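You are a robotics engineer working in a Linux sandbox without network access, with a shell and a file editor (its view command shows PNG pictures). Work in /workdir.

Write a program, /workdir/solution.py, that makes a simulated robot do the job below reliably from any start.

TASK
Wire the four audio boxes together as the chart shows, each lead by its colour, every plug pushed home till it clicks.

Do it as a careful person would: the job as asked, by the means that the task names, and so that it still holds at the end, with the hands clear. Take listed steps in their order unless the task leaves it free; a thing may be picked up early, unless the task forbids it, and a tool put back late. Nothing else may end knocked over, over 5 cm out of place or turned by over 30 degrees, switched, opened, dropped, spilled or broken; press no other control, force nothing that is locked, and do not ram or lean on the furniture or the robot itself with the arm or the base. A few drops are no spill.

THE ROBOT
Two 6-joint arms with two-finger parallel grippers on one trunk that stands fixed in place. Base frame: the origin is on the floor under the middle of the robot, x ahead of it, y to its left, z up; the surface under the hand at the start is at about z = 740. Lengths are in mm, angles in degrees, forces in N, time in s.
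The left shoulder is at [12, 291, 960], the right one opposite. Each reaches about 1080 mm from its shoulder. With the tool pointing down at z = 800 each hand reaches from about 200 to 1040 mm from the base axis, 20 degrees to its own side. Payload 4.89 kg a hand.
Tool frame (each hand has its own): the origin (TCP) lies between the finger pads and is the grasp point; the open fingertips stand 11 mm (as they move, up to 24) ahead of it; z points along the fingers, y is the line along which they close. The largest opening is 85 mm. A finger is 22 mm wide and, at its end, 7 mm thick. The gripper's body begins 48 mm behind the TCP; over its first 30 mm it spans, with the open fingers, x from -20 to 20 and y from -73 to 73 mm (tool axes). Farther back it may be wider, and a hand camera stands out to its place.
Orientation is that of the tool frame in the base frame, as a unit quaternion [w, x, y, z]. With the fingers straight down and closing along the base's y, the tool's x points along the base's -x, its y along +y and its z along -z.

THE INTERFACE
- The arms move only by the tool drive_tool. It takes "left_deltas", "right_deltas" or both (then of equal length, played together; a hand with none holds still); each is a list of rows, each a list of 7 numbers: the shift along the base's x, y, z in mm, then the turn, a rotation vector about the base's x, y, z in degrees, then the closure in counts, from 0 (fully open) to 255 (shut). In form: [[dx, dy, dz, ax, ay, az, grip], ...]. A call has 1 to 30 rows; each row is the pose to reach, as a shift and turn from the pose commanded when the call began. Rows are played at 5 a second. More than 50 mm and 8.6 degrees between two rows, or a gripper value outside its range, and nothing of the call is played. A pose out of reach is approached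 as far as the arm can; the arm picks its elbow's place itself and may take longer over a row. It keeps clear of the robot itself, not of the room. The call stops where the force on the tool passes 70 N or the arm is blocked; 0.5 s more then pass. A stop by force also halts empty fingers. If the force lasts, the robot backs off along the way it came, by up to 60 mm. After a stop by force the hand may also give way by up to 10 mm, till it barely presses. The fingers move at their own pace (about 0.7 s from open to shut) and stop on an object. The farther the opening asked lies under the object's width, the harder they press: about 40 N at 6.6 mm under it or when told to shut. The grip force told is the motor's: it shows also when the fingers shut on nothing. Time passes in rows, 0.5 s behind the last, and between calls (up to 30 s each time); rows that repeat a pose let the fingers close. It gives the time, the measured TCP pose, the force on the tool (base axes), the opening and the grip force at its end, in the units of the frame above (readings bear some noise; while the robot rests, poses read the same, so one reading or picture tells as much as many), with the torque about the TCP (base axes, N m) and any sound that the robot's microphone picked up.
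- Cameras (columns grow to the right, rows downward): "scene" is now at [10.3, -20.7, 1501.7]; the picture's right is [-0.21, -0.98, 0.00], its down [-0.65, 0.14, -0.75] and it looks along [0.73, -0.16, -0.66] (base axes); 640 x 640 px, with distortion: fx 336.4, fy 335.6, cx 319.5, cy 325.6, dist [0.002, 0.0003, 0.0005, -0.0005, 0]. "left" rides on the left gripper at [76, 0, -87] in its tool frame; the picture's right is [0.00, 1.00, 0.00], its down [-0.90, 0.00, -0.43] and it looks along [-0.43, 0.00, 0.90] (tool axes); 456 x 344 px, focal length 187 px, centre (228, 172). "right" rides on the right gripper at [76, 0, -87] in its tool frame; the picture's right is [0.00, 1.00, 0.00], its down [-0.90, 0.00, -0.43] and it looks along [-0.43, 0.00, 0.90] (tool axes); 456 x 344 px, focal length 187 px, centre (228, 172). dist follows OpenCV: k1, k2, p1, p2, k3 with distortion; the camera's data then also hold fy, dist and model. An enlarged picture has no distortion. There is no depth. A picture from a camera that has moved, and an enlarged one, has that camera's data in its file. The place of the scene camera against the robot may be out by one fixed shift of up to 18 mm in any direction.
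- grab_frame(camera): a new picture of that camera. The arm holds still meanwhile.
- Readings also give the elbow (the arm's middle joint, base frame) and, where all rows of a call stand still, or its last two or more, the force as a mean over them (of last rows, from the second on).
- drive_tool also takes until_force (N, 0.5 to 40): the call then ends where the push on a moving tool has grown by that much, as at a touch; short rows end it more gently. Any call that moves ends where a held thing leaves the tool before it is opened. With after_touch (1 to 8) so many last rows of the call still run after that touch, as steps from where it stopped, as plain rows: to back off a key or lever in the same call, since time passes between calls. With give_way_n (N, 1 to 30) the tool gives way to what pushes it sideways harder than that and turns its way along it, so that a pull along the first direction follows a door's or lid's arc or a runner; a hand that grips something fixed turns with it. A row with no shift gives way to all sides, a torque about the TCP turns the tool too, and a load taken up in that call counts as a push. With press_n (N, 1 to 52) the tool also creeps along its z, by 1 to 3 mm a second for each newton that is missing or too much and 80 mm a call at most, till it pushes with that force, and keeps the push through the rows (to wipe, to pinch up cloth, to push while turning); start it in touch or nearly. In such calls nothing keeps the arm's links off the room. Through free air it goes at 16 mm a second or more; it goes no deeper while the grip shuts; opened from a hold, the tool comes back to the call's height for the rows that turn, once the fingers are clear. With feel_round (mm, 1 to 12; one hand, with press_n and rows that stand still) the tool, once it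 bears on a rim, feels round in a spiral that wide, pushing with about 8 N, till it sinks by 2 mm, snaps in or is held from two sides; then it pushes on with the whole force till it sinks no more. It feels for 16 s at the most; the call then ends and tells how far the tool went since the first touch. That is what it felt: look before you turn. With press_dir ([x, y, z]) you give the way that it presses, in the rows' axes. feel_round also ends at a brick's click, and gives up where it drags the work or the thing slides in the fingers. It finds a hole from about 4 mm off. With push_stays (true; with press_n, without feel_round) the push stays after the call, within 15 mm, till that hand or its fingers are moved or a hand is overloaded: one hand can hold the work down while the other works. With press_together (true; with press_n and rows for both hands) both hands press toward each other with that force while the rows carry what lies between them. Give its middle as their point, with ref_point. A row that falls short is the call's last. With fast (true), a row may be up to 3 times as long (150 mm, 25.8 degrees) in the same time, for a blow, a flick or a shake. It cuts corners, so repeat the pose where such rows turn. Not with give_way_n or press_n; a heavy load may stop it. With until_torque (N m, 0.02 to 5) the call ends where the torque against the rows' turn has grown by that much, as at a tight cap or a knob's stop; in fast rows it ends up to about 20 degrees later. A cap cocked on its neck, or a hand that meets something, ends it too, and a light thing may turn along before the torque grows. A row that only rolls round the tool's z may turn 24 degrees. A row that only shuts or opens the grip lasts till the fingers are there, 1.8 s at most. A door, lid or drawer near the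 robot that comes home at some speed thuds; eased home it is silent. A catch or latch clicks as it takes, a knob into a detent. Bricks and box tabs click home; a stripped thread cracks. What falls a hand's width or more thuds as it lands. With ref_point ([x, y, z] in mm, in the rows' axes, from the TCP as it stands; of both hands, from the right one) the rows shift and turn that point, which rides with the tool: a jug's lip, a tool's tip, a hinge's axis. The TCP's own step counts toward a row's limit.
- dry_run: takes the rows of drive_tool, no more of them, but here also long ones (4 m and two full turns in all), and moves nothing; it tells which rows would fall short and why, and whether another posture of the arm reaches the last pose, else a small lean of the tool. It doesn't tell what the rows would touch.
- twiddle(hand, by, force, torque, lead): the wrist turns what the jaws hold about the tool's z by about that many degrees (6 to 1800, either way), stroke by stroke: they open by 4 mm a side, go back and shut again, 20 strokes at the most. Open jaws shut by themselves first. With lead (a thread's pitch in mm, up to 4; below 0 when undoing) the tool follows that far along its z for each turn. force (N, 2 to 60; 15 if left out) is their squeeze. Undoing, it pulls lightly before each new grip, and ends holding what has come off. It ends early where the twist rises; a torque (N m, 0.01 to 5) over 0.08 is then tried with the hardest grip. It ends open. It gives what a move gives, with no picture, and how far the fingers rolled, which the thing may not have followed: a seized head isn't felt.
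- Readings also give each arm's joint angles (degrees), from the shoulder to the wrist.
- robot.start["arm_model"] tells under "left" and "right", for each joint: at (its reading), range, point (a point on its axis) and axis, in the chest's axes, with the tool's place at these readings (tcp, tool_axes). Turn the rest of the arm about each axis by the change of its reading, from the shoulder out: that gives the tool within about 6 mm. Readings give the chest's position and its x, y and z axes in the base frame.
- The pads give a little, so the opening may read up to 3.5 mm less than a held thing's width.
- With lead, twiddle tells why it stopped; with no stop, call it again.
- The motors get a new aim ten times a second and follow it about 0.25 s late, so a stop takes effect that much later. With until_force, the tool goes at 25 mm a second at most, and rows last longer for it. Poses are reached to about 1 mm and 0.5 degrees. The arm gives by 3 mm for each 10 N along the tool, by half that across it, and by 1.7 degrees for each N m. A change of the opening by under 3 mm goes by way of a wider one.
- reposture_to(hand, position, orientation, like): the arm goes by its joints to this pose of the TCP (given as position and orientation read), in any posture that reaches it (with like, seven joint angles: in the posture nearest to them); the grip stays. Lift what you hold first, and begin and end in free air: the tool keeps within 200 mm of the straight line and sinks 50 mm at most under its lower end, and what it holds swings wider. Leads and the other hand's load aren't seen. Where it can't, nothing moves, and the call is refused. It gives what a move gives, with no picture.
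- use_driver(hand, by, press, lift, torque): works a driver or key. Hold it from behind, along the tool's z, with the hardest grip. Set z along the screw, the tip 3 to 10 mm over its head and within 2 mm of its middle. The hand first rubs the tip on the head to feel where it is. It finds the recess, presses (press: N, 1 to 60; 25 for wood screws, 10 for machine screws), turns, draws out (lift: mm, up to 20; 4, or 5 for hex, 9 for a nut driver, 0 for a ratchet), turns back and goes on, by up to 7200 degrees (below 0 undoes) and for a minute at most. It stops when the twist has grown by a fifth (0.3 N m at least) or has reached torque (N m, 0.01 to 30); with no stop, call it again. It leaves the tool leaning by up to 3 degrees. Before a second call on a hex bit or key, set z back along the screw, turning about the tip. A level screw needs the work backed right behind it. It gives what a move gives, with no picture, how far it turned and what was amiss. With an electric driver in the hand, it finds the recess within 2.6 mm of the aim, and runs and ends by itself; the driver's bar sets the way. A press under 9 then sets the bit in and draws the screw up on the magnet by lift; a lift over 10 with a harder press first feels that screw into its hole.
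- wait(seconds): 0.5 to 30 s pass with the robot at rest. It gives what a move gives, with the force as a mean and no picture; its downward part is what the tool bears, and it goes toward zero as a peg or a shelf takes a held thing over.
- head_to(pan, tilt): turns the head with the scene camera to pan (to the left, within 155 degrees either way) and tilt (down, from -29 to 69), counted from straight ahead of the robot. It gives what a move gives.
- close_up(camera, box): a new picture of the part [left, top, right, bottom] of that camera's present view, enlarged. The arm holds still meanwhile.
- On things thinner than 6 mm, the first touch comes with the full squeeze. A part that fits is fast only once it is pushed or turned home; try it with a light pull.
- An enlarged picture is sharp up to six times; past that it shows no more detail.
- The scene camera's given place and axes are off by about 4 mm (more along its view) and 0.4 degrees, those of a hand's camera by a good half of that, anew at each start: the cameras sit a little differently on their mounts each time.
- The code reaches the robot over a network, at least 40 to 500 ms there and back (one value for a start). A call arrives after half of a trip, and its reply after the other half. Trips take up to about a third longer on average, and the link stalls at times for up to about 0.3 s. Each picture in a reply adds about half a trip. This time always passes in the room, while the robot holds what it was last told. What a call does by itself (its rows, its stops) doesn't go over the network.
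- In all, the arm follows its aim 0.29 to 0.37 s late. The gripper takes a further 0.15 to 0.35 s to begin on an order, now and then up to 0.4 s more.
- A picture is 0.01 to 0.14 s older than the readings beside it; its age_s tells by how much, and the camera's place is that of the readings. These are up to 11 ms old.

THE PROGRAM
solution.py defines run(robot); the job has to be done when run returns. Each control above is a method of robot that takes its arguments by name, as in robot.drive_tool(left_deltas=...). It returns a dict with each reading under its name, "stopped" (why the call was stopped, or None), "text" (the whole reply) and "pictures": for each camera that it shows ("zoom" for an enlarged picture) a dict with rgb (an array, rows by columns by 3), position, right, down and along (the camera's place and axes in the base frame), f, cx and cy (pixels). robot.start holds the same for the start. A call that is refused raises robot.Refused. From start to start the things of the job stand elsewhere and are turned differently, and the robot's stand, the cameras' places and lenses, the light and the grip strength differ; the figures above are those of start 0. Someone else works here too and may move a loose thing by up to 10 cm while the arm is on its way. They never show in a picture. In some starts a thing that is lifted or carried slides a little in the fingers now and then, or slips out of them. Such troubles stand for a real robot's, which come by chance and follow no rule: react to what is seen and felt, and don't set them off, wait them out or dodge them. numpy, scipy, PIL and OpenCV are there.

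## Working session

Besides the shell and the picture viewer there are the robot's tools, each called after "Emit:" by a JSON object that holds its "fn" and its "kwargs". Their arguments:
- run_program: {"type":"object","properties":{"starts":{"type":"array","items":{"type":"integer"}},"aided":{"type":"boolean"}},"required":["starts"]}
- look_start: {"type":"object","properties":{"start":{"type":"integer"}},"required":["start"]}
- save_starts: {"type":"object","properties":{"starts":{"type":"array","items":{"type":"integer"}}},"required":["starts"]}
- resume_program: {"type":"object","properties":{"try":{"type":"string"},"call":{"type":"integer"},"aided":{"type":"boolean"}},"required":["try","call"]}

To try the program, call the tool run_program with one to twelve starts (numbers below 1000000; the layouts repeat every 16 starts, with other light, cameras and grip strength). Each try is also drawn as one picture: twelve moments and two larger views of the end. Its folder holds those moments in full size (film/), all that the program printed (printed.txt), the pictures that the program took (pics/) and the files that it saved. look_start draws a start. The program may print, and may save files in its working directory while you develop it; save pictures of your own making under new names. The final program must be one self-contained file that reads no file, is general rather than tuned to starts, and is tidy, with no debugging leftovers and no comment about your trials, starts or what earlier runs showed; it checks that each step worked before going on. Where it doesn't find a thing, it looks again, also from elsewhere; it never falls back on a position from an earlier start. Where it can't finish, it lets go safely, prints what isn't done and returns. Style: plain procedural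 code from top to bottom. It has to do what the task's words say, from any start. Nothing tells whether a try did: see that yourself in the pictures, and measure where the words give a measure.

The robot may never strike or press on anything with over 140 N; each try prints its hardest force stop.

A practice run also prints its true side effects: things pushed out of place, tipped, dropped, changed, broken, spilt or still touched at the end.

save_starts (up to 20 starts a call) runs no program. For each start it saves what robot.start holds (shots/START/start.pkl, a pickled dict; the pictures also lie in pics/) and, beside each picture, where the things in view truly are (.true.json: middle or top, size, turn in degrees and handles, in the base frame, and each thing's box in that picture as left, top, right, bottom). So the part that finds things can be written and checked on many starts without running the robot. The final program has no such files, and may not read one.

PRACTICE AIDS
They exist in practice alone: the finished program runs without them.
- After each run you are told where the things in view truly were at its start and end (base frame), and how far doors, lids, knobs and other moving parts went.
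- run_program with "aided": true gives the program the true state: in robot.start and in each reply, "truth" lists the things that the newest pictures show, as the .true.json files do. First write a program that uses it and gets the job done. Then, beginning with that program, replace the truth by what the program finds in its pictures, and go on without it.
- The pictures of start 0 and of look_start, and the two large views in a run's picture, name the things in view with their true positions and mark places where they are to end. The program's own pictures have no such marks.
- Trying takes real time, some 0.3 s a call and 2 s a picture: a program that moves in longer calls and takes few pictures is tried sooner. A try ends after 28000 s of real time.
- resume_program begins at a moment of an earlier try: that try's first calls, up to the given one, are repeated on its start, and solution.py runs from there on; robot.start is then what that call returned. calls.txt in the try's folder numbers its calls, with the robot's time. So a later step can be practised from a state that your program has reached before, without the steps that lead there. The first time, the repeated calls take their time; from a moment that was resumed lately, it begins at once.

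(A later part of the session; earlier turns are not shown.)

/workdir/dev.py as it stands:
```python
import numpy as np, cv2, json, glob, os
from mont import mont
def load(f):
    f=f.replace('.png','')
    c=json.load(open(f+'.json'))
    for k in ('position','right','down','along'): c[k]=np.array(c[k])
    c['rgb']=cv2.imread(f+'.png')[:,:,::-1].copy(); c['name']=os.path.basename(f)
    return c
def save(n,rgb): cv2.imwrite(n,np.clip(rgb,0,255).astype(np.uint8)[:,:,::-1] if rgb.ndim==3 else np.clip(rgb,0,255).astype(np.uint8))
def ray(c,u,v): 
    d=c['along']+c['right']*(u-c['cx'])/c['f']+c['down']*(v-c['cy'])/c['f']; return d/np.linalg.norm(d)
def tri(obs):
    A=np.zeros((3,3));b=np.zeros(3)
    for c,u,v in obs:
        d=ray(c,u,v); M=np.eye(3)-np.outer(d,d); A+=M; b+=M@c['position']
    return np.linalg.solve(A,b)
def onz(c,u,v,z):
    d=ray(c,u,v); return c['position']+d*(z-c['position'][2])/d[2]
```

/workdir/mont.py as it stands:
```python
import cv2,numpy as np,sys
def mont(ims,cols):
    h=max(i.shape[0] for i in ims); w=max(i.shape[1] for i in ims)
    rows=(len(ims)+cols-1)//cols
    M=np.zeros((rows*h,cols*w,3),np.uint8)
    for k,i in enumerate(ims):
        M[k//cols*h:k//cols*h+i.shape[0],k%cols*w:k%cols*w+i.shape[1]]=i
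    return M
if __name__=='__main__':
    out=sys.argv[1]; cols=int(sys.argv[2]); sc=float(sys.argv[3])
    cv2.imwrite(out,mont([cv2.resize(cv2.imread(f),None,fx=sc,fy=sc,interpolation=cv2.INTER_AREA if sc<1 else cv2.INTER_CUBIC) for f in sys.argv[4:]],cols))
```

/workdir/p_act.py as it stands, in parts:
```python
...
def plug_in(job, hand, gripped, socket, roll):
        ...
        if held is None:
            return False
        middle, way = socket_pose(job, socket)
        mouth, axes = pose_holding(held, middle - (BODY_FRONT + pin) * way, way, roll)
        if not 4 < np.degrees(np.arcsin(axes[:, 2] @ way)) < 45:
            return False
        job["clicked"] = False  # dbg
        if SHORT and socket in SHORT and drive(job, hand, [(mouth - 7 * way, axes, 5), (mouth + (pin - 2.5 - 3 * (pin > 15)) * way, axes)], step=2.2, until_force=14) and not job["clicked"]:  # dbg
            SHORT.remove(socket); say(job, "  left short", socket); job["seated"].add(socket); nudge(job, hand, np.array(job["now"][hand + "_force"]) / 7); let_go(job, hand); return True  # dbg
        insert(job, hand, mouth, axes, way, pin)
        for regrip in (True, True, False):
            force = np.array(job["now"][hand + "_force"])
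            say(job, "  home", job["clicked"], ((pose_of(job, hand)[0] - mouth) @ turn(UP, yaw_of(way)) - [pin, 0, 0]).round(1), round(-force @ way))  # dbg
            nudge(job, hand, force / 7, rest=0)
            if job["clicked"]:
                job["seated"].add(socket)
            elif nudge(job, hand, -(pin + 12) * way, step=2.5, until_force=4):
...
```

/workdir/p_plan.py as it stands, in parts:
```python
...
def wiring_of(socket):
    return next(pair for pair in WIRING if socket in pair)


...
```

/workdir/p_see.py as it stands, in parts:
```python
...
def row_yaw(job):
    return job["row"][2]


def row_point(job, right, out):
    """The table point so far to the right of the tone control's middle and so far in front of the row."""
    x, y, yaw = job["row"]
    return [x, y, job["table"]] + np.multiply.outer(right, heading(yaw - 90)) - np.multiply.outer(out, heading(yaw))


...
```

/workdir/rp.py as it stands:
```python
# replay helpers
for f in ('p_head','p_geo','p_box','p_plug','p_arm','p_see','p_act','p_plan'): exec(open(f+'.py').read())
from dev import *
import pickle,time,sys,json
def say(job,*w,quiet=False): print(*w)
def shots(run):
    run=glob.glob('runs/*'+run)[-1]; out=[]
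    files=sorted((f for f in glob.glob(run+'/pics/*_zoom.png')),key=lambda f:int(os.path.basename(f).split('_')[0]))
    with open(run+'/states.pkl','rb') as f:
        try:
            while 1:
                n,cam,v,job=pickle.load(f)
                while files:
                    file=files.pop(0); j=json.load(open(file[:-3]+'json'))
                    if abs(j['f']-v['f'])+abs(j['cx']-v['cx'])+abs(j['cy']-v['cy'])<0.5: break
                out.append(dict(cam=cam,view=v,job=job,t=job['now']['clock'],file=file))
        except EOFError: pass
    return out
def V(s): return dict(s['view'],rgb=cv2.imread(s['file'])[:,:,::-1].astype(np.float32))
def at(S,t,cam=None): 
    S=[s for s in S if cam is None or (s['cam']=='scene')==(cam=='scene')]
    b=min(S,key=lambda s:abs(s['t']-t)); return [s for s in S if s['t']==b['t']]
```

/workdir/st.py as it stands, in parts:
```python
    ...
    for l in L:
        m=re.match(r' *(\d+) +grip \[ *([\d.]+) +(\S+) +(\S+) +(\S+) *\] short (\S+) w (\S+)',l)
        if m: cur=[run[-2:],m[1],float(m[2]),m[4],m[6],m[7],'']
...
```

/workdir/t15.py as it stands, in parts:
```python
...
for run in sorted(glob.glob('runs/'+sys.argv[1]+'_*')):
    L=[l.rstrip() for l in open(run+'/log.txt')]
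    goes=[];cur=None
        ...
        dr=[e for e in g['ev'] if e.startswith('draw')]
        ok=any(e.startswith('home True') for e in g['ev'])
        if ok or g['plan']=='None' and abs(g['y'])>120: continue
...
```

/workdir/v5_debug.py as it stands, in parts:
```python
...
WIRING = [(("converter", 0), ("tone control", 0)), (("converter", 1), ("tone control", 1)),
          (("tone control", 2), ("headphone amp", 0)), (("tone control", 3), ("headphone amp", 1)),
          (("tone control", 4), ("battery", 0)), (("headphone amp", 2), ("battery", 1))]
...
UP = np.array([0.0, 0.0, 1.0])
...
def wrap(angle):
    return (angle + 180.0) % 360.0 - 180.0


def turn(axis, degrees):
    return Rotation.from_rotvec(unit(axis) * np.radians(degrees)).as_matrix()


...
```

```bash
cd /workdir && cat > t26.py <<'E'
# draws: planned shift vs the plug's real move, in the plug's frame
import re,sys
from rp import *
rows=[]
for pre in sys.argv[1:]:
  for run in sorted(glob.glob('runs/'+pre+'_*')):
    try: S=shots(run[5:])
    except Exception as e: continue
    if 'pulls' not in S[-1]['job']: continue
    pulls=S[-1]['job']['pulls']; L=open(run+'/log.txt').read().split('\n'); job=S[-1]['job']
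    goes=[];cur=None
    for l in L:
        m=re.match(r'\s*(\d+) (\w+) s,d,yaw (-?\d+) (-?\d+) (-?\d+) -> \(\'(.*?)\', (\d)\) (.*)',l)
        if m: cur=dict(t=int(m[1]),c=m[2],s=int(m[3]),d=int(m[4]),y=int(m[5]),k=m[6][:4]+m[7],plan=m[8],ev=[]); goes.append(cur)
        elif cur: cur['ev'].append(l[5:].strip())
    i=0
    for g,n in zip(goes,goes[1:]+[None]):
        dr=[k for k,e in enumerate(g['ev']) if e.startswith('draw')]
        if not dr: continue
        if i>=len(pulls): break
        p=pulls[i]; i+=1; e=g['ev'][dr[0]]
        if not n or n['c']!=g['c']: continue
        snag='3.5}' in g['ev'][dr[0]-1]
        F=turn(UP,row_yaw(job)+g['y'])
        real=(row_point(job,n['s'],n['d'])-row_point(job,g['s'],g['d']))@F
        sh=p['shift']@F; pc=(p['piece']['at']-p['lay'])@F; pred=(p['moved']['at']-p['lay'])@F
        m=re.search(r'short (\S+) w (\S+)',e)
        ok=any(e.startswith('home True') for e in n['ev'])
        second=any(re.match(r'ends',x) for x in goes[goes.index(g)-1]['ev'][-3:]) if goes.index(g) else False
        rows.append((np.hypot(*pc[:2]),f"{run[5:8]}/{run.split('start')[1]:>3} {g['t']:4} {g['c'][0]} {'2' if second else '1'} ({g['s']:4},{g['d']:3},{g['y']:4}) {p['part']:6} h{p['hop']:2} at({pc[0]:4.0f},{pc[1]:4.0f}) sh({sh[0]:4.0f},{sh[1]:4.0f}) pred({pred[0]:4.0f},{pred[1]:4.0f}) real({real[0]:4.0f},{real[1]:4.0f}) dy {wrap(n['y']-g['y']):4.0f} c{p['cost']:4.0f} sh{m[1]:>4} w{m[2]:>4} {'SNAG' if snag else ''} {'OK' if ok else ''}"))
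for d,r in sorted(rows): print(r)
E
python t26.py 018 020 028 029
```

```text
028/ 96  694 y 2 ( 175, 73, -58) relief h 0 at( -26,  -4) sh(   6, -37) pred(   6, -37) real(  -5,  -3) dy   17 c 196 sh 4.8 w 3.0  
028/ 96  886 y 2 ( 156, 95, -45) relief h 0 at( -26,  -1) sh(  33, -18) pred(  33, -18) real(  37, -16) dy   -8 c 243 sh 0.6 w 5.4  OK
028/100  448 y 2 ( 277, 66,  19) relief h24 at( -26,   1) sh(  92,  50) pred(  21,  52) real(  66,  83) dy   47 c  89 sh 0.5 w 2.0 SNAG OK
028/107  931 y 2 ( 165, 38, -17) relief h24 at( -26,   1) sh( -94, -47) pred( -28, -51) real( -73, -51) dy  -13 c 300 sh 4.1 w 1.5  OK
029/ 96  640 r 2 (-194, 91,  50) relief h 0 at( -26,   0) sh( -33,  19) pred( -33,  19) real(  49,  28) dy   17 c  28 sh-0.0 w 6.4  OK
029/ 99  881 y 2 ( 238,103, -48) relief h 0 at( -26,   1) sh( -56,   3) pred( -56,   3) real( -43,  -3) dy   -7 c  13 sh-0.6 w 6.7  OK
028/ 96  457 w 2 ( 155, 88, -35) relief h 0 at( -26,   0) sh(  -0, -38) pred(  -0, -38) real(   1, -47) dy  -22 c  20 sh 0.2 w 6.7  OK
029/107  452 w 2 ( -38, 71, -17) relief h24 at( -26,  -0) sh(  -1,  56) pred(  -1,  56) real(   1,  -1) dy   -2 c 248 sh 8.3 w29.1  
029/ 80  467 w 2 ( 156, 86, -37) relief h 0 at( -26,  -0) sh(   1, -38) pred(   1, -38) real(   1, -40) dy  -22 c  20 sh 0.5 w 7.0  
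029/107  533 w 2 ( -36, 70, -19) relief h24 at( -26,  -0) sh(  -1,  56) pred(  -1,  56) real(   3,  -1) dy   -2 c 328 sh 7.9 w29.5  
029/107  809 w 2 ( -33, 68, -22) relief h24 at( -26,  -0) sh(  39, -67) pred(  39, -67) real(   1,  -1) dy   -1 c 593 sh 8.0 w28.9  
028/ 99  796 w 2 ( -20, 45, -35) relief h 0 at( -26,   0) sh( -38,  68) pred( -38,  68) real(  -3,  17) dy    1 c 475 sh-0.4 w 3.1 SNAG 
029/ 96  930 y 2 ( 153, 75, -38) relief h 0 at( -26,   1) sh(   2,  56) pred(   2,  56) real(  -4,  16) dy    3 c 445 sh-0.1 w 6.2 SNAG 
028/ 98  847 w 2 ( -24, 67, -43) relief h 0 at( -26,   1) sh( -20, -32) pred( -20, -32) real( -12, -32) dy  -16 c 102 sh 3.1 w 2.3  OK
029/107 1186 y 2 ( 168, 54, -15) relief h 0 at( -26,   1) sh( -34, -17) pred( -13, -18) real(   1,   2) dy    0 c  12 sh 0.5 w 0.0 SNAG 
028/107  397 w 1 ( 124,147,   1) relief h 0 at( -26,   0) sh( -49, -27) pred( -49, -27) real( -43, -37) dy  -20 c  37 sh 0.7 w 7.2  OK
029/ 96 1108 y 2 ( 144, 69, -35) relief h 0 at( -26,  -1) sh(   1, -38) pred(   1, -38) real(  -4, -24) dy  -24 c 591 sh-0.2 w 6.1 SNAG OK
029/107  492 w 2 ( -37, 70, -19) relief h24 at( -26,  -1) sh(  27,  49) pred(  27,  49) real(   0,  -1) dy    0 c 312 sh 8.1 w29.1  
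029/107  738 w 2 ( -33, 69, -21) relief h24 at( -26,   0) sh(   1,  56) pred(   1,  56) real(   1,   0) dy   -1 c 542 sh 7.9 w28.9  
028/ 99  631 w 2 ( -18, 48, -43) relief h 0 at( -26,  -1) sh( -18, -33) pred( -18, -33) real(   3,  -2) dy    0 c 200 sh 0.4 w 3.2 SNAG 
028/105  752 w 2 ( -34, 74, -47) relief h 0 at( -26,  -0) sh( -33, -20) pred( -33, -20) real( -15, -13) dy   -4 c  96 sh 2.5 w 0.0 SNAG OK
029/ 80  654 y 2 ( 153, 88, -55) relief h 0 at( -26,  -3) sh(  35, -15) pred(  35, -15) real(  41,  -2) dy   -5 c 265 sh 1.5 w 3.6  OK
029/107 1322 r 1 (  31,114, -41) relief h 0 at( -26,   1) sh( -38,   1) pred( -38,   1) real( -16, -10) dy   -8 c  10 sh 0.3 w 7.5  OK
029/ 99  686 w 2 ( -39, 34, -38) relief h 0 at( -26,   0) sh( -78,   0) pred( -76,   0) real(  -1,  -1) dy   -2 c  96 sh 1.0 w 0.0 SNAG 
029/ 99  727 w 2 ( -39, 35, -40) relief h 0 at( -26,  -0) sh( -56,  -0) pred( -54,  -0) real( -57,   1) dy    3 c 137 sh-0.3 w 7.0  OK
028/ 99  877 w 2 ( -43, 37, -38) relief h 0 at( -26,   1) sh( -33,  20) pred( -31,  20) real( -25,  20) dy   33 c 152 sh 1.3 w 6.6  OK
029/ 96  462 w 2 ( 167, 74, -34) relief h 0 at( -26,   0) sh(   0,  38) pred(   0,  38) real(   5,  31) dy    5 c 255 sh-0.1 w 6.2 SNAG OK
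028/ 96  771 y 2 ( 175, 75, -47) relief h 0 at( -26,  -3) sh( -30, -23) pred( -24, -22) real( -25,  -2) dy    7 c 288 sh 3.1 w 3.2  
029/103 1088 r 2 ( -77, 80,  68) relief h 0 at( -26,  -0) sh( -38,  -1) pred( -38,  -1) real( -20, -17) dy  -19 c  30 sh-0.5 w 7.0  OK
029/107  601 w 2 ( -34, 70, -22) relief h24 at( -26,  -0) sh(  -1,  56) pred(  -1,  56) real(   1,   0) dy    0 c 387 sh 8.1 w29.2  
029/107  669 w 2 ( -33, 69, -22) relief h24 at( -26,  -0) sh(  -1,  56) pred(  -1,  56) real(   0,   0) dy    1 c 467 sh 7.3 w29.3  
028/107 1029 w 1 ( -47,138,  71) relief h 0 at( -26,  -1) sh( -38,  -1) pred( -38,  -1) real( -13, -57) dy    4 c  10 sh 0.0 w 7.0  OK
028/ 96  614 y 2 ( 165, 84, -67) pin    h 0 at(  28,   6) sh( -29, -25) pred( -27, -25) real(  -7,   1) dy    7 c  68 sh 3.7 w 0.3 SNAG 
029/ 80  614 y 2 ( 154, 88, -55) pin    h 0 at(  29,   3) sh( -45, -33) pred( -45, -33) real(  -1,   1) dy    0 c 106 sh-0.7 w 5.4 SNAG 
028/ 96  848 y 2 ( 159, 94, -47) pin    h 0 at(  29,   2) sh( -47, -31) pred( -47, -31) real(  -3,   1) dy    2 c 319 sh-0.6 w 5.6 SNAG 
029/103  896 r 2 ( -63, 58,  55) pin    h 0 at(  33,   0) sh(  33,  19) pred(  33,  19) real(  10,   2) dy    5 c  43 sh 0.5 w 6.2  
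028/ 97  331 r 2 (  23, 85,  51) pin    h 0 at(  33,  -1) sh( -20, -32) pred( -20, -32) real( -18, -33) dy   -4 c  58 sh-0.3 w 6.4  OK
029/101  916 w 2 ( -26,136,-129) pin    h 0 at(  33,  -0) sh( -19,  33) pred( -13,  33) real( -21,  35) dy   19 c  72 sh 0.0 w 6.5  
028/104  139 w 2 ( 140, 72, -42) pin    h 0 at(  33,   0) sh( -19,  33) pred( -18,  33) real( -20,  32) dy    6 c  33 sh-0.6 w 6.7  OK
029/ 81  430 r 2 (  22, 81,  49) pin    h 0 at(  33,  -2) sh(  50,  25) pred(  50,  25) real(  48,  18) dy   10 c  65 sh-1.0 w 6.3  OK
029/107  948 w 2 ( -37,107, -30) pin    h24 at(  33,  -0) sh(   0,  78) pred(   0,  78) real(   7,  74) dy   21 c 114 sh 0.5 w 6.5  OK
028/103  517 r 2 ( -29, 39,  47) pin    h 0 at(  33,  -1) sh( -48,  29) pred( -48,  29) real( -49,  25) dy    5 c 229 sh 3.3 w 6.5  OK
028/104  544 w 1 ( -60, 95,   2) pin    h 0 at(  33,  -2) sh(  34,  17) pred(  34,  17) real(  13,  49) dy   -4 c  49 sh 0.5 w 6.3  OK
029/103  991 r 2 ( -66, 54,  57) pin    h 0 at(  33,   0) sh(  -0,  38) pred(  -0,  38) real(  -3,  29) dy   13 c 103 sh 0.2 w 6.4  
028/ 98  802 w 2 ( -47, 66, -38) cord   h 0 at( -39,  -0) sh(  -1, -38) pred(  -1, -38) real(  13, -19) dy   -5 c 227 sh 0.8 w 3.6 SNAG 
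028/107  891 y 2 ( 152, 33,  -9) cord   h 0 at( -39,  -2) sh(  -4,  38) pred(  -4,  38) real(  -3, -14) dy   -8 c 671 sh 3.0 w 2.3 SNAG 
028/ 96  809 y 2 ( 158, 93, -40) cord   h 0 at( -39,   0) sh( -18, -33) pred( -18, -33) real(  -0,  -1) dy   -7 c 276 sh 2.6 w 3.2 SNAG 
028/ 99  755 w 2 ( -17, 43, -40) cord   h 0 at( -39,  -2) sh( -33, -19) pred( -33, -19) real(  -3,   1) dy    5 c 464 sh 0.2 w 3.2 SNAG 
029/ 96  891 y 2 ( 153, 75, -38) cord   h 0 at( -39,  -1) sh(  -0, -38) pred(  -0, -38) real(   0,   0) dy    0 c 522 sh-0.1 w 3.9 SNAG 
029/ 96  804 y 2 ( 157, 77, -41) cord   h 0 at( -39,   2) sh(   3,  56) pred(   3,  56) real(   1,   8) dy    2 c 416 sh 0.3 w 3.7 SNAG 
029/ 96 1063 y 2 ( 133, 67, -13) cord   h 0 at( -36,  15) sh( -21, -52) pred( -21, -52) real(   1, -11) dy  -22 c 440 sh-0.2 w 3.9 SNAG 
028/ 96  654 y 2 ( 158, 86, -60) cord   h 0 at( -39,  -2) sh(  34, -16) pred(  34, -16) real(  21,   3) dy    2 c 205 sh 3.4 w 3.8  
028/101  917 r 2 (  -9, 30,  48) cord   h 0 at( -39,  -1) sh( -78,  -3) pred( -78,  -3) real( -43, -24) dy  -26 c 705 sh 0.3 w 3.1  OK
029/ 98  957 w 2 ( -41, 37, -25) cord   h 0 at( -38,   6) sh( -29,  25) pred( -26,  24) real( -20,  37) dy    5 c 278 sh-0.2 w 3.6  OK
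028/ 96  733 y 2 ( 172, 78, -41) cord   h 0 at( -39,  -1) sh(  20, -32) pred(  17, -32) real(   4,  -0) dy   -6 c 214 sh 0.8 w 3.6 SNAG 
028/ 99  714 w 2 ( -17, 44, -42) cord   h 0 at( -39,  -1) sh( -18, -33) pred( -18, -33) real(   1,   1) dy    2 c 374 sh 0.5 w 3.5 SNAG 
028/107  740 y 2 ( 159, 34,  -9) cord   h 0 at( -39,  -0) sh(  -0,  38) pred(  -0,  38) real(  -2,  12) dy    4 c 345 sh 2.2 w 3.0 SNAG 
029/107 1224 y 2 ( 166, 52, -15) cord   h 0 at( -39,   2) sh(  17, -34) pred(   4, -33) real(  17, -33) dy   -4 c  30 sh-1.1 w 3.2  OK
028/ 99  673 w 2 ( -15, 47, -43) cord   h 0 at( -39,  -0) sh( -33, -19) pred( -33, -19) real(   1,   4) dy    1 c 290 sh 0.2 w 3.0 SNAG 
028/101 1020 w 1 ( -36, 93, -37) cord   h 0 at( -39,  -2) sh( -30,  47) pred( -30,  47) real(   2, -26) dy   12 c 208 sh 0.1 w 3.0 SNAG OK
029/ 96 1018 y 2 ( 137, 69, -36) cord   h 0 at( -39,   0) sh( -28,  49) pred( -28,  49) real(  -1,   4) dy   23 c 382 sh-0.3 w 3.3 SNAG 
029/ 96  427 w 2 ( 166, 76, -27) cord   h 0 at( -39,   2) sh(  -2, -38) pred(  -2, -38) real(   2,   0) dy   -7 c 188 sh 9.6 w27.7  
029/101  522 r 1 (  44,121, -15) cord   h 0 at( -39,  -1) sh( -78,  -2) pred( -78,  -2) real( -68,  -9) dy  -12 c  26 sh 1.1 w 3.1  OK
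029/ 96  974 y 2 ( 138, 68, -35) cord   h 0 at( -39,   0) sh( -27,  49) pred( -27,  49) real(  -1,   0) dy   -1 c 327 sh-0.3 w 3.5 SNAG 
028/104  845 y 1 ( 329, 35, -18) cord   h 0 at( -39,   2) sh( -38,   2) pred( -38,   2) real( -34,   4) dy   -2 c  13 sh-0.6 w 3.7  OK
029/106  802 r 2 ( -27, 35,  40) cord   h 0 at( -39,   1) sh( -32,  20) pred( -32,  20) real( -11,  15) dy   10 c 596 sh 1.6 w 2.6  OK
029/ 96  849 y 2 ( 151, 71, -39) cord   h 0 at( -51,   0) sh(  -1, -56) pred(  -1, -56) real(  -2,  -4) dy    1 c 293 sh-0.5 w 5.8 SNAG 
028/ 99  591 w 2 ( -45, 58, -33) cord   h 0 at( -51,  -2) sh(  -0, -38) pred(  -0, -38) real(  23, -17) dy  -10 c 227 sh 1.6 w 2.9 SNAG 
028/101  790 r 2 (  -9, 31,  47) cord   h 0 at( -51,   1) sh( -33, -19) pred( -33, -19) real(   1,  -1) dy    0 c 475 sh 3.4 w 0.0  
028/101  748 r 2 (  -9, 31,  47) cord   h 0 at( -51,   1) sh( -33, -19) pred( -33, -19) real(   0,   0) dy    0 c 393 sh 3.4 w 0.0  
028/106  821 r 2 (  -9, 32,  45) cord   h 0 at( -51,   3) sh( -34, -18) pred( -34, -18) real( -21, -16) dy  -10 c 393 sh 2.9 w 0.0  OK
028/ 98  511 y 2 (  80,134,  63) cord   h 0 at( -51,   4) sh(  -3, -38) pred(  -3, -38) real(  -5, -32) dy    4 c  28 sh 0.2 w 3.3  OK
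028/107  855 y 2 ( 148, 33,  -3) cord   h 0 at( -51,   6) sh(   5,  38) pred(   5,  38) real(   0,  -4) dy   -6 c 606 sh 3.0 w 1.9 SNAG 
028/103  786 w 2 (-146,108,  49) cord   h 0 at( -51,   1) sh(  -2, -38) pred(  -2, -38) real(   7, -25) dy   -1 c  42 sh 0.5 w 3.1  OK
028/106  777 r 2 ( -12, 33,  44) cord   h 0 at( -51,   4) sh( -50, -24) pred( -50, -24) real(  -1,  -3) dy    1 c 371 sh 2.8 w 0.0  
028/101  706 r 2 (  -9, 33,  45) cord   h 0 at( -51,   2) sh( -50, -26) pred( -50, -26) real(   1,  -1) dy    2 c 394 sh 3.7 w 0.3  
029/101 1098 w 2 (-233, 27,  21) cord   h 0 at( -48,  17) sh( -24,  29) pred( -18,  27) real( -32,  10) dy  -19 c 127 sh-0.2 w 2.1  OK
029/103  805 r 2 ( -62, 29,  47) cord   h 0 at( -51,   1) sh( -19,  33) pred( -19,  33) real( -21,  21) dy   10 c 278 sh 3.5 w 0.0  
028/107  500 w 2 (  79,138,  36) cord   h 0 at( -61, -14) sh(  17,  34) pred(  14,  34) real(  21,  15) dy   15 c  65 sh-0.2 w 2.7  
028/101  874 r 2 (  -9, 30,  49) cord   h 0 at( -63,   4) sh( -48, -29) pred( -48, -29) real(   0,   0) dy   -1 c 643 sh 3.9 w 0.1  
028/107  702 y 2 ( 143, 35,  10) cord   h 0 at( -62,   6) sh(   2,  38) pred(   2,  38) real(  -2, -16) dy  -19 c 333 sh 3.1 w 0.2  
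028/101  832 r 2 (  -9, 30,  47) cord   h 0 at( -63,   2) sh( -47, -30) pred( -47, -30) real(   0,   0) dy    2 c 555 sh 3.7 w 0.0  
029/103  759 r 2 ( -65, 31,  51) cord   h 0 at( -63,   1) sh( -20,  32) pred( -20,  32) real(  -1,  -3) dy   -4 c 113 sh 1.5 w 2.8 SNAG 
029/106  614 r 2 ( -11, 35,  41) cord   h 0 at( -63,   2) sh(   1,  38) pred(   1,  38) real(   3,   3) dy   -8 c 377 sh 1.3 w 4.3 SNAG 
028/ 99  836 w 2 ( -36, 38, -34) cord   h 0 at( -63,  -0) sh( -19,  33) pred( -19,  33) real(  -3,   6) dy   -4 c 272 sh 1.3 w 4.6 SNAG 
029/ 98  809 w 2 ( -36, 43, -31) cord   h 0 at( -63,   1) sh( -18,  34) pred( -18,  34) real(  -2,   3) dy   -2 c 296 sh 0.0 w 3.2 SNAG 
028/101  608 r 1 (  61,124,  -9) cord   h 0 at( -63,  -2) sh(  33,  20) pred(  33,  20) real(  32,  17) dy    4 c  81 sh 0.3 w 3.0  OK
028/101  512 r 1 (  44,122, -13) cord   h 0 at( -63,   1) sh(  18, -33) pred(  18, -33) real(  19, -22) dy    6 c  34 sh 0.0 w 3.4  
029/101  868 w 2 ( -43,179,-139) cord   h 0 at( -63,   4) sh( -17,  34) pred( -17,  34) real( -21,  41) dy   10 c  65 sh 0.6 w 3.5  
028/100  717 r 2 (  42, 83,  35) cord   h 0 at( -74,  -5) sh(  21,  32) pred(  21,  32) real(  -3,  34) dy   36 c  71 sh-0.5 w 3.4 SNAG OK
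029/107 1436 r 2 ( -28, 33, -37) cord   h 0 at( -72, -19) sh( -26, -28) pred( -26, -28) real(  -4,   3) dy   12 c 140 sh 0.4 w 3.0 SNAG 
028/107  816 y 2 ( 147, 34,  -5) cord   h 0 at( -74,   5) sh(   4,  38) pred(   4,  38) real(   1,  -1) dy    2 c 563 sh 2.9 w 0.0  
029/ 98  860 w 2 ( -40, 43, -33) cord   h 0 at( -75,  -2) sh(  -1, -38) pred(  -1, -38) real(   7,  -0) dy    2 c 294 sh-0.0 w 5.5 SNAG 
028/103  477 r 2 ( -29, 37,  47) cord   h 0 at( -75,   5) sh(  19,  33) pred(  19,  33) real(  -1,   1) dy    0 c 292 sh 3.1 w 1.1  
029/107 1109 y 2 ( 139, 31,  -3) cord   h 0 at( -74, -12) sh( -36,  12) pred( -10,  17) real( -25,  -8) dy  -10 c  55 sh-0.3 w 2.7  
029/106  659 r 2 ( -15, 35,  33) cord   h 0 at( -75,   0) sh(  -2,  38) pred(  -2,  38) real(   1,   4) dy    5 c 364 sh 2.3 w 0.2  
029/107 1476 r 2 ( -33, 34, -25) cord   h 0 at( -56, -54) sh( -28, -26) pred( -28, -26) real( -39,  -4) dy   24 c 121 sh-0.3 w 2.3  OK
029/ 98  909 w 2 ( -36, 37, -31) cord   h 0 at( -86,  -5) sh( -18,  33) pred( -18,  33) real(  -3,   4) dy    6 c 421 sh 0.5 w 5.2 SNAG 
028/103  435 r 2 ( -12, 34,  47) cord   h 0 at( -86,  13) sh(  23,  31) pred(  23,  31) real(  10,  14) dy    0 c 326 sh 1.4 w 2.6  
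029/106  704 r 2 ( -19, 36,  38) cord   h 0 at( -87,   3) sh(  -0,  38) pred(  -0,  38) real(   5,  -0) dy    1 c 482 sh 0.5 w 3.1 SNAG 
028/105  709 w 2 ( -65, 92, -45) cord   h 0 at( -87,  -2) sh(  33, -18) pred(  31, -18) real(  35,  -9) dy   -2 c  52 sh-0.0 w 2.6  
028/107  541 w 2 (  55,130,  51) cord   h 0 at( -97, -14) sh(  33,  20) pred(  30,  20) real(  34,  15) dy    6 c  54 sh 0.3 w 2.1  OK
028/101 1152 w 2 (  -9, 74, -79) cord   h 0 at( -98,  -9) sh( -15, -35) pred(  -0, -33) real( -12,  -2) dy    8 c 102 sh 0.4 w 2.6  OK
028/107  778 y 2 ( 147, 34,  -5) cord   h 0 at( -95,  25) sh(  23,  31) pred(   7,  32) real(   0,   0) dy    0 c 507 sh 2.7 w 0.2  
028/106  733 r 2 ( -12, 33,  39) cord   h 0 at( -99,   5) sh( -18,  33) pred( -18,  33) real(   0,   0) dy    5 c 439 sh 2.9 w 0.3  
029/106  750 r 2 ( -22, 32,  39) cord   h 0 at( -99,   0) sh(  -1,  38) pred(  -1,  38) real(   1,   6) dy    1 c 535 sh 1.2 w 2.6 SNAG 
029/107 1148 y 2 ( 146, 56, -13) cord   h 0 at( -99,   7) sh(  -1, -38) pred(  -1, -38) real(   7, -21) dy   -2 c  42 sh 0.8 w 1.6  
029/101  728 w 1 ( -51,120, -59) cord   h 0 at( -99,  -4) sh( -50,  26) pred( -50,  26) real( -44, -47) dy  -12 c 105 sh 0.9 w 2.5  OK
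029/105  583 w 2 ( -65, 92, -45) cord   h 0 at( -99,  -3) sh( -33, -19) pred( -31, -19) real(  -4,  -9) dy   -2 c  33 sh 0.6 w 1.3  OK
029/ 99  639 w 2 ( -36, 41, -29) cord   h 0 at(-109, -13) sh( -19,  33) pred( -19,  33) real(   5,   6) dy   -9 c 334 sh 0.7 w 2.7 SNAG 
029/103  711 r 2 ( -46, 34,  50) cord   h 0 at(-110,  10) sh(  19,  33) pred(  19,  33) real(  16,  10) dy    1 c 352 sh 0.1 w 2.8 SNAG 
029/103  664 r 2 ( -52, 33,  52) cord   h 0 at(-110,  11) sh(  19,  33) pred(  19,  33) real(  -5,  -3) dy   -2 c 297 sh 2.4 w 0.0 SNAG 
029/103  616 r 2 ( -29, 31,  45) cord   h 0 at(-110,   7) sh(  25,  50) pred(  25,  50) real(  15,  18) dy    7 c 439 sh 2.5 w 1.2 SNAG 
029/107  878 w 2 ( -32, 67, -23) cord   h 0 at(-122,   4) sh( -38,  -0) pred( -38,  -0) real( -40, -11) dy   -7 c 638 sh-0.4 w 3.0  
029/ 99  597 w 2 ( -42, 54, -35) cord   h 0 at(-123,  -7) sh(   0, -38) pred(   0, -38) real(  14,   3) dy    6 c 157 sh 1.3 w 1.1 SNAG 
029/101  686 w 1 ( -34, 87, -35) cord   h 0 at(-123,  -4) sh( -29,  48) pred( -29,  48) real( -37,  -5) dy  -24 c 156 sh 0.7 w 2.6  
029/ 98  765 w 2 ( -49, 70, -39) cord   h 0 at(-123,  -4) sh(  18, -33) pred(  17, -33) real(  29,   7) dy    8 c  53 sh 1.5 w 0.8  
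029/103  565 r 2 ( -12, 34,  47) cord   h 0 at(-132,  24) sh(  45,  64) pred(  45,  64) real(  14,   9) dy   -2 c 587 sh-0.3 w 3.3 SNAG 
```

```bash
cd /workdir && cat t13.py | head -40; cat t14.py | head -40; grep -l trailing t*.py
```

```text
from rp import *
from multiprocessing import Pool
def one(run):
    S=shots(run); out=[]
    ts=sorted({s['t'] for s in S if s['cam']=='scene' and s['job'].get('seated')})
    for t in ts[::3]+ts[-1:]:
        L=at(S,t,'scene')
        if len(L)<4: continue
        job=L[0]['job']; views=[V(s) for s in L[1:4]]
        for name,pose in job['boxes'].items():
            middle=np.r_[pose[:2],job['table']+26]
            v=min(views,key=lambda v:abs(project(v,middle)[0]-v['rgb'].shape[1]/2))
            f=locate_box(job,v,name,pose,((0,0),(30,10)))
            if f: job['boxes'][name]=f[0]
            for k in range(len(BOXES[name])):
                p=seated_plug(job,(name,k))
                offs=np.arange(-30,6,1.0)
                sc=plug_scores(v,p['colour'],p['at']+offs[:,None]*p['axis'],[yaw_of(p['axis'])])[:,0]
                g=fit_plug(v,p,np.array([3,.7,.7,2,2]))
                out.append((run[-2:],round(t),name[:4],k,(name,k) in job['seated'],round(float(sc[30]),2),float(offs[sc.argmax()]),round(float(sc.max()),2),round(float((g['at']-p['at'])@p['axis']),1),round(g['fit'],2)))
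    return out
if __name__=='__main__':
    R=[r for o in Pool(4).map(one,['011_start%d'%n for n in (49,50,51,52,55,56,57,58,59,60,61,62)]) for r in o]
    for flag in (True,False):
        A=np.array([r[5:] for r in R if r[4]==flag]); print(flag,len(A)); print(np.percentile(A,[0,1,5,25,50,75,95,99,100],axis=0).round(2))
    for r in R:
        if r[4] and (r[5]<0.8 or abs(r[8])>2): print(r)
from rp import *
from mont import mont
import re,types
st=pickle.load(open('shots/0/start.pkl','rb'))
ims=[]
for a in sys.argv[1:]:
    run,t=a.split(':'); t=float(t); S=shots(run)
    H=[s for s in S if s['cam']!='scene' and s['t']<=t]; wide,close=H[-1],H[-2]
    log=[l for l in open(glob.glob('runs/*'+run)[-1]+'/log.txt') if 's,d,yaw' in l and float(l.split()[0])<=t][-1]
    w=log.split(); job=dict(wide['job'],robot=types.SimpleNamespace(start=st)); job.setdefault('pinched',[])
    socket=eval(re.search(r'-> (\(.*?\))',log)[1])
    at_=row_point(job,float(w[3]),float(w[4]))+PLUGS[w[1]]['radius']*UP
    plug=best_plug(V(close),w[1],at_,8,row_yaw(job)+float(w[5])+np.arange(-30,31,7.5))
    v=V(wide); t0=time.time(); p=choose_pull(job,wide['cam'],v,plug,socket)
    print(a,p['part'],p['hop'],round(p['cost']),p['shift'].round(),round(time.time()-t0,1))
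    im=cv2.imread(wide['file']); P=lambda x:tuple(int(c) for c in project(v,x))
    m=ramp(without(v,plug,follow_cord(job,v,plug,130))['layers'][...,:4].max(-1),.35,.75)
    im[...,0]=np.maximum(im[...,0],m*200)
    cv2.circle(im,P(p['piece']['at']),6,(0,255,0),2); cv2.line(im,P(p['piece']['at']),P(p['piece']['at']+p['shift']),(0,255,0),1)
    q=p['moved']; cv2.arrowedLine(im,P(q['at']-15*q['axis']),P(q['at']+15*q['axis']),(255,255,0),3)
    cv2.putText(im,a[-6:],(4,16),0,.6,(255,0,255),2); ims.append(im)
cv2.imwrite('v/a.png',mont(ims,4))
```

```bash
cd /workdir && cat > t27.py <<'E'
# landings of second plugs
import re,sys
from rp import *
rows=[]
SS={'conv':(-198,-162),'tone':(-72,-36,0,36,72),'head':(154,190,226),'batt':(312,348)}
for pre in sys.argv[1:]:
  for run in sorted(glob.glob('runs/'+pre+'_*')):
    L=open(run+'/log.txt').read().split('\n')
    goes=[];cur=None;ends=False
    for l in L:
        if ' ends ' in l: ends=True
        m=re.match(r'\s*(\d+) (\w+) s,d,yaw (-?\d+) (-?\d+) (-?\d+) -> \(\'(.*?)\', (\d)\) (.*)',l)
        if m: cur=dict(t=int(m[1]),c=m[2],s=int(m[3]),d=int(m[4]),y=int(m[5]),k=(m[6],int(m[7])),second=ends,ev=[]); goes.append(cur); ends=False
        elif cur: cur['ev'].append(l[5:].strip())
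    seated=[]
    for i,(g,n) in enumerate(zip(goes,goes[1:])):
        if any(e.startswith(('home True','left short')) for e in g['ev']):
            seated.append(g['k'])
            if not g['second'] and n['second']:
                cnt=0
                for h in goes[i+1:]:
                    if h['k']!=n['k']: break
                    cnt+=1
                pair=wiring_of(g['k']); end=pair.index(g['k']); inw=1-2*end
                f=SS[g['k'][0][:4]][g['k'][1]]
                near=[k[0][:4]+str(k[1]) for k in seated if abs(SS[k[0][:4]][k[1]]-n['s'])<45]
                rows.append((WIRING.index(pair),end,inw*(g['s']-f),f"L{WIRING.index(pair)}e{end} {run[5:8]}/{run.split('start')[1]:>3} lay{int(run.split('start')[1])%16:2} first rel({inw*(g['s']-f):4},{g['d']:3},{inw*g['y']:4}) land rel({inw*(n['s']-f):4},{n['d']:3},{inw*n['y']:4}) s={n['s']:4} goes {cnt} {near}",cnt))
pickle.dump(rows,open('land.pkl','wb'))
for r in sorted(rows): 
    if r[4]>1 or 'all' in os.environ.get('A',''): print(r[3])
print(len(rows))
E
python t27.py 018 020 028 029
```

```text
L0e0 028/105 lay 9 first rel(  86, 96, -13) land rel( 133, 92, -45) s= -65 goes 3 ['tone1']
L0e0 029/105 lay 9 first rel(  86, 95, -13) land rel( 133, 92, -45) s= -65 goes 2 ['tone1']
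L0e0 029/ 98 lay 2 first rel(  87, 82, -21) land rel( 149, 70, -39) s= -49 goes 6 ['tone1']
L0e0 028/ 98 lay 2 first rel(  88, 82, -21) land rel( 151, 66, -38) s= -47 goes 3 ['tone1']
L0e0 028/ 99 lay 3 first rel(  89, 91,  -5) land rel( 153, 58, -33) s= -45 goes 9 ['tone1']
L0e0 029/ 99 lay 3 first rel(  89, 92,  -5) land rel( 156, 54, -35) s= -42 goes 5 ['tone2', 'tone1']
L0e0 029/107 lay11 first rel( 106, 96,   5) land rel( 160, 71, -17) s= -38 goes 16 ['tone2', 'tone1']
L0e1 020/ 85 lay 5 first rel( -62, 76,  49) land rel( -33, 46, -11) s= -39 goes 2 ['tone1', 'tone0']
L0e1 028/101 lay 5 first rel( -58,107,  25) land rel( -51, 82,  75) s= -21 goes 3 ['tone2', 'tone1']
L0e1 028/103 lay 7 first rel( -33,127, -17) land rel(  74,108, -49) s=-146 goes 2 ['conv1']
L0e1 029/101 lay 5 first rel(  -7,183,  71) land rel( -29,180, 141) s= -43 goes 7 ['tone2', 'tone1', 'tone0']
L1e0 020/ 87 lay 7 first rel( -71, 92, -11) land rel( -20, 43,  39) s=-182 goes 2 ['conv0', 'conv1']
L1e0 020/ 95 lay15 first rel( -36, 98,  17) land rel(  21, 27,  17) s=-141 goes 3 ['conv1']
L1e1 029/ 96 lay 0 first rel(  85,123,  -5) land rel( 158, 91, -51) s=-194 goes 3 ['conv0']
L2e0 020/ 81 lay 1 first rel(  91,133,  -9) land rel( 134,128, -49) s= 134 goes 2 []
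L2e0 028/ 96 lay 0 first rel( 104,103,  11) land rel( 155, 88, -35) s= 155 goes 2 ['head1']
L2e0 029/ 80 lay 0 first rel( 104,102,  11) land rel( 156, 86, -37) s= 156 goes 2 ['head1']
L2e0 029/ 96 lay 0 first rel( 104,103,  11) land rel( 166, 76, -27) s= 166 goes 3 ['head1']
L2e0 020/ 88 lay 8 first rel( 108,108,   0) land rel( 140, 74, -42) s= 140 goes 2 []
L2e0 028/104 lay 8 first rel( 108,106,   0) land rel( 140, 72, -42) s= 140 goes 2 []
L2e1 028/107 lay11 first rel(  -8,189,  19) land rel(  75,138, -36) s=  79 goes 3 ['tone3']
L3e0 020/ 81 lay 1 first rel( -41,115,  -9) land rel(  44,114, -35) s=  80 goes 2 ['tone3']
L3e0 020/ 88 lay 8 first rel( -40,114,   4) land rel(  27, 88,  -2) s=  63 goes 2 ['tone3']
L3e0 020/ 90 lay10 first rel( -37, 80,  17) land rel(  11, 41,  21) s=  47 goes 2 ['tone3']
L3e0 020/ 94 lay14 first rel( -14,109,   0) land rel(  55, 51, -16) s=  91 goes 4 []
L3e1 028/101 lay 5 first rel( 141, 90,   5) land rel( 199, 33, -45) s=  -9 goes 7 ['tone2', 'tone1']
L3e1 028/103 lay 7 first rel( 143, 89,   1) land rel( 202, 34, -47) s= -12 goes 4 ['tone2']
L3e1 029/103 lay 7 first rel( 143, 89,   1) land rel( 202, 34, -47) s= -12 goes 13 ['tone2', 'tone1']
L3e1 028/106 lay10 first rel( 150, 65, -11) land rel( 202, 33, -39) s= -12 goes 4 ['tone2', 'tone1']
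L3e1 029/106 lay10 first rel( 150, 65, -11) land rel( 201, 35, -41) s= -11 goes 6 ['tone2']
L3e1 028/ 97 lay 1 first rel( 154,125,  13) land rel( 167, 85, -51) s=  23 goes 2 []
L3e1 029/ 81 lay 1 first rel( 154,124,  13) land rel( 167, 83, -47) s=  23 goes 3 []
L3e1 029/107 lay11 first rel( 162,133,  49) land rel( 218, 33,  37) s= -28 goes 3 ['tone2', 'tone1', 'tone0']
L3e1 028/100 lay 4 first rel( 179, 88, -11) land rel( 148, 83, -35) s=  42 goes 2 ['tone4', 'tone2']
L4e0 029/107 lay11 first rel( 124,154,  59) land rel(  67, 31,  -3) s= 139 goes 5 ['head0']
L4e0 029/ 99 lay 3 first rel( 128, 64, -55) land rel( 166,103, -48) s= 238 goes 2 ['head2']
L4e0 028/107 lay11 first rel( 138,154,  57) land rel(  71, 35,  10) s= 143 goes 8 ['head0']
L4e1 029/ 96 lay 0 first rel(  98,167,  47) land rel( 155, 77,  41) s= 157 goes 9 ['head1', 'head0']
L4e1 029/ 80 lay 0 first rel(  99,168,  49) land rel( 158, 88,  55) s= 154 goes 3 ['head1', 'head0']
L4e1 028/ 96 lay 0 first rel( 103,171,  61) land rel( 147, 84,  67) s= 165 goes 9 ['head1', 'head0']
L4e1 028/ 98 lay 2 first rel( 142,161,   3) land rel( 232,134, -63) s=  80 goes 2 ['tone3']
L5e1 028/100 lay 4 first rel(  14, 77,  -7) land rel(  71, 66, -19) s= 277 goes 2 ['batt0']
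191
```

```bash
cd /workdir && python - <<'E'
import pickle
rows=pickle.load(open('land.pkl','rb'))
seen=set()
for r in sorted(rows,key=lambda r:r[2]):
    key=(r[0],r[1],r[3].split('lay')[1][:2],round(r[2]/8))
    if key in seen: continue
    seen.add(key)
    s=r[3]; print(s[:5]+s[13:].replace('first rel','').replace('land rel','->').replace('goes','g').split('[')[0])
E
```

```text
L1e0 lay 7 ( -71, 90, -11) ->( -20, 40,  39) s=-182 g 1 
L3e0 lay 9 ( -65,134,   5) ->(  25, 43,   7) s=  61 g 1 
L0e1 lay 5 ( -62, 76,  49) ->( -33, 46, -11) s= -39 g 2 
L0e1 lay 5 ( -58,107,  25) ->( -51, 82,  75) s= -21 g 3 
L0e1 lay 0 ( -56, 71,   1) ->(  23, 47,  -1) s= -95 g 1 
L1e0 lay 5 ( -43,124,  39) ->(   4, 71,  31) s=-158 g 1 
L3e0 lay 1 ( -41,115,  -9) ->(  44,114, -35) s=  80 g 2 
L3e0 lay 8 ( -40,114,   4) ->(  27, 88,  -2) s=  63 g 2 
L3e0 lay11 ( -40, 66, -47) ->( -23,123, -55) s=  13 g 1 
L3e0 lay10 ( -37, 81,  17) ->(  10, 42,  21) s=  46 g 1 
L1e0 lay15 ( -36, 98,  17) ->(  21, 27,  17) s=-141 g 3 
L0e1 lay 7 ( -33,127, -17) ->(  74,108, -49) s=-146 g 2 
L0e1 lay10 ( -21,117,  -5) ->(  56, 54, -15) s=-128 g 1 
L3e0 lay14 ( -14,111,   0) ->(  54, 53, -16) s=  90 g 1 
L2e1 lay 1 ( -11,101, -21) ->(  84, 93, -43) s=  70 g 1 
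L2e1 lay11 (  -8,189,  19) ->(  75,138, -36) s=  79 g 3 
L0e1 lay 5 (  -7,183,  71) ->( -29,180, 141) s= -43 g 7 
L0e1 lay 2 (  -1, 98,  21) ->(  56, 46, -17) s=-128 g 1 
L3e0 lay15 (   8,121,  49) ->(  84,121, -85) s= 120 g 1 
L5e1 lay 4 (  14, 77,  -7) ->(  71, 66, -19) s= 277 g 2 
L2e1 lay14 (  18, 15, -36) ->(  58, 45, -12) s=  96 g 1 
L2e1 lay 5 (  19,116,  15) ->(  79, 75, -33) s=  75 g 1 
L2e1 lay 9 (  28,160,  19) ->(  94,103, -51) s=  60 g 1 
L2e1 lay 3 (  29, 54,  -3) ->(  57, 57, -69) s=  97 g 1 
L5e0 lay 1 (  62, 69,   7) ->( 105, 60, -17) s= 331 g 1 
L5e0 lay11 (  65,151, -19) ->( 133,142, -31) s= 359 g 1 
L5e0 lay14 (  67, 58,  22) ->( 106, 37, -16) s= 332 g 1 
L5e0 lay 6 (  71,194,  27) ->( 123,135, -50) s= 349 g 1 
L5e0 lay10 (  74,124,  -9) ->( 110,135, -41) s= 336 g 1 
L5e0 lay 5 (  79, 99,  27) ->( 117, 71, -27) s= 343 g 1 
L2e0 lay11 (  81,151,  -1) ->( 123,136, -67) s= 123 g 1 
L5e0 lay 7 (  82,158,  13) ->( 126,147, -15) s= 352 g 1 
L5e0 lay15 (  82,121,  19) ->( 125, 96, -37) s= 351 g 1 
L2e0 lay10 (  84,125,   1) ->( 122,123, -58) s= 122 g 1 
L1e1 lay 0 (  85,123,  -5) ->( 154, 98, -55) s=-190 g 1 
L0e0 lay 9 (  86, 96, -13) ->( 133, 92, -45) s= -65 g 3 
L5e0 lay 9 (  86,124,  29) ->( 121, 93, -31) s= 347 g 1 
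L5e0 lay 2 (  87,134,  25) ->( 127,106, -39) s= 353 g 1 
L0e0 lay 2 (  87, 82, -21) ->( 149, 70, -39) s= -49 g 6 
L0e0 lay 8 (  89, 84,  -2) ->( 122, 46,  -6) s= -76 g 1 
L5e0 lay 8 (  89, 66, -20) ->( 139, 56, -29) s= 365 g 1 
L0e0 lay 3 (  89, 91,  -5) ->( 153, 58, -33) s= -45 g 9 
L2e0 lay 1 (  91,133,  -9) ->( 134,128, -49) s= 134 g 2 
L2e0 lay 1 (  92,134,  -9) ->( 134,130, -47) s= 134 g 1 
L0e0 lay 4 (  92, 74,   5) ->( 141, 40, -17) s= -57 g 1 
L2e0 lay 7 (  95,157,  11) ->( 132,129, -63) s= 132 g 1 
L5e0 lay 0 (  98, 88, -21) ->( 139,102, -41) s= 365 g 1 
L4e1 lay 0 (  98,167,  47) ->( 155, 77,  41) s= 157 g 9 
L0e0 lay10 ( 103,120,   5) ->( 135,108, -53) s= -63 g 1 
L4e1 lay 0 ( 103,171,  61) ->( 147, 84,  67) s= 165 g 9 
L4e0 lay10 ( 103,111,   9) ->( 145,101, -38) s= 217 g 1 
L2e0 lay 0 ( 104,103,  11) ->( 155, 88, -35) s= 155 g 2 
L5e0 lay 8 ( 105, 32, -20) ->( 143, 50, -28) s= 369 g 1 
L0e0 lay11 ( 106, 96,   5) ->( 160, 71, -17) s= -38 g 16 
L1e1 lay 6 ( 107,134,  -3) ->( 149,125, -61) s=-185 g 1 
L2e0 lay 8 ( 108,107,   0) ->( 140, 72, -42) s= 140 g 1 
L1e1 lay10 ( 111, 96, -21) ->( 160, 99, -53) s=-196 g 1 
L2e0 lay 2 ( 111, 80,  -1) ->( 168, 50, -25) s= 168 g 1 
L1e1 lay11 ( 112,102, -11) ->( 148,104, -57) s=-184 g 1 
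L2e0 lay 3 ( 112, 63,  -3) ->( 170, 40, -28) s= 170 g 1 
L2e0 lay 6 ( 113, 70, -15) ->( 168, 40, -29) s= 168 g 1 
L5e0 lay 3 ( 113, 32, -13) ->( 154, 43, -27) s= 380 g 1 
L0e0 lay 0 ( 115, 62,  -9) ->( 149, 71, -38) s= -49 g 1 
L0e0 lay 7 ( 116,139,  17) ->( 147,114, -59) s= -51 g 1 
L0e0 lay 7 ( 117,140,  17) ->( 148,113, -59) s= -50 g 1 
L1e1 lay 3 ( 119,103,  17) ->( 151, 81, -45) s=-187 g 1 
L0e0 lay 6 ( 120,108,  13) ->( 150, 91, -51) s= -48 g 1 
L1e1 lay 8 ( 120,124,   8) ->( 155,105, -58) s=-191 g 1 
L4e0 lay 3 ( 122,102, -23) ->( 158,108, -43) s= 230 g 1 
L4e0 lay 8 ( 122, 70, -82) ->( 112,103, -91) s= 184 g 1 
L0e0 lay15 ( 123,120,  21) ->( 151, 92, -57) s= -47 g 1 
L0e0 lay15 ( 124,120,  23) ->( 151, 93, -57) s= -47 g 1 
L4e0 lay11 ( 124,154,  59) ->(  67, 31,  -3) s= 139 g 5 
L3e1 lay 0 ( 125, 70,   3) ->( 156, 69, -43) s=  34 g 1 
L2e0 lay 4 ( 126, 59, -15) ->( 190, 33, -39) s= 190 g 1 
L4e0 lay 5 ( 127, 43,   3) ->( 167, 52, -27) s= 239 g 1 
L4e0 lay 3 ( 128, 64, -55) ->( 166,103, -48) s= 238 g 2 
L4e0 lay 4 ( 130, 70,   5) ->( 168, 71, -35) s= 240 g 1 
L1e1 lay 4 ( 134, 78, -27) ->( 168, 95, -58) s=-204 g 1 
L4e0 lay 6 ( 135,102,  -7) ->( 173,107, -49) s= 245 g 1 
L1e1 lay 5 ( 135, 94, -39) ->( 167,118, -65) s=-203 g 1 
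L3e1 lay 3 ( 136, 84,  25) ->( 159, 74, -53) s=  31 g 1 
L4e1 lay 1 ( 136, 59,   9) ->( 186, 43, -17) s= 126 g 1 
L4e0 lay11 ( 138,154,  57) ->(  71, 35,  10) s= 143 g 8 
L3e1 lay 5 ( 141, 90,   5) ->( 199, 33, -45) s=  -9 g 7 
L4e0 lay 7 ( 141, 65,  15) ->( 179, 54, -31) s= 251 g 1 
L1e1 lay 9 ( 141,124,  17) ->( 170,100, -57) s=-206 g 1 
L4e1 lay 2 ( 142,161,   3) ->( 232,134, -63) s=  80 g 2 
L3e1 lay 7 ( 143, 89,   1) ->( 202, 34, -47) s= -12 g 4 
L3e1 lay 6 ( 144, 91,  -5) ->( 163,108, -61) s=  27 g 1 
L4e0 lay15 ( 146,121,   9) ->( 185,105, -49) s= 257 g 1 
L3e1 lay 2 ( 147, 72,  15) ->( 166, 71, -45) s=  24 g 1 
L4e0 lay 9 ( 148, 53,  -9) ->( 187, 62, -37) s= 259 g 1 
L3e1 lay10 ( 150, 65, -11) ->( 202, 33, -39) s= -12 g 4 
L3e1 lay 1 ( 154,125,  13) ->( 167, 85, -51) s=  23 g 2 
L1e1 lay 7 ( 155,101,  13) ->( 174, 92, -57) s=-210 g 1 
L3e1 lay 5 ( 155,189,  27) ->( 163,137, -70) s=  27 g 1 
L3e1 lay 8 ( 156,115, -14) ->( 185,107, -66) s=   5 g 1 
L3e1 lay11 ( 157,115,  21) ->( 197, 62, -42) s=  -7 g 1 
L1e1 lay 1 ( 158, 94,  -1) ->( 180, 91, -62) s=-216 g 1 
L1e1 lay 2 ( 169,116,  25) ->( 180, 94, -59) s=-216 g 1 
L3e1 lay 9 ( 175,132,  -3) ->( 178,143, -77) s=  12 g 1 
L3e1 lay 4 ( 179, 88, -11) ->( 148, 83, -35) s=  42 g 2 
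L0e0 lay11 ( 182, 88,  75) ->( 284,162,-133) s=  86 g 1 
L0e0 lay 1 ( 201,108,  93) ->( 206,160, 165) s=   8 g 1 
L0e0 lay 1 ( 224,106,  97) ->( 231,154, 170) s=  33 g 1 
```

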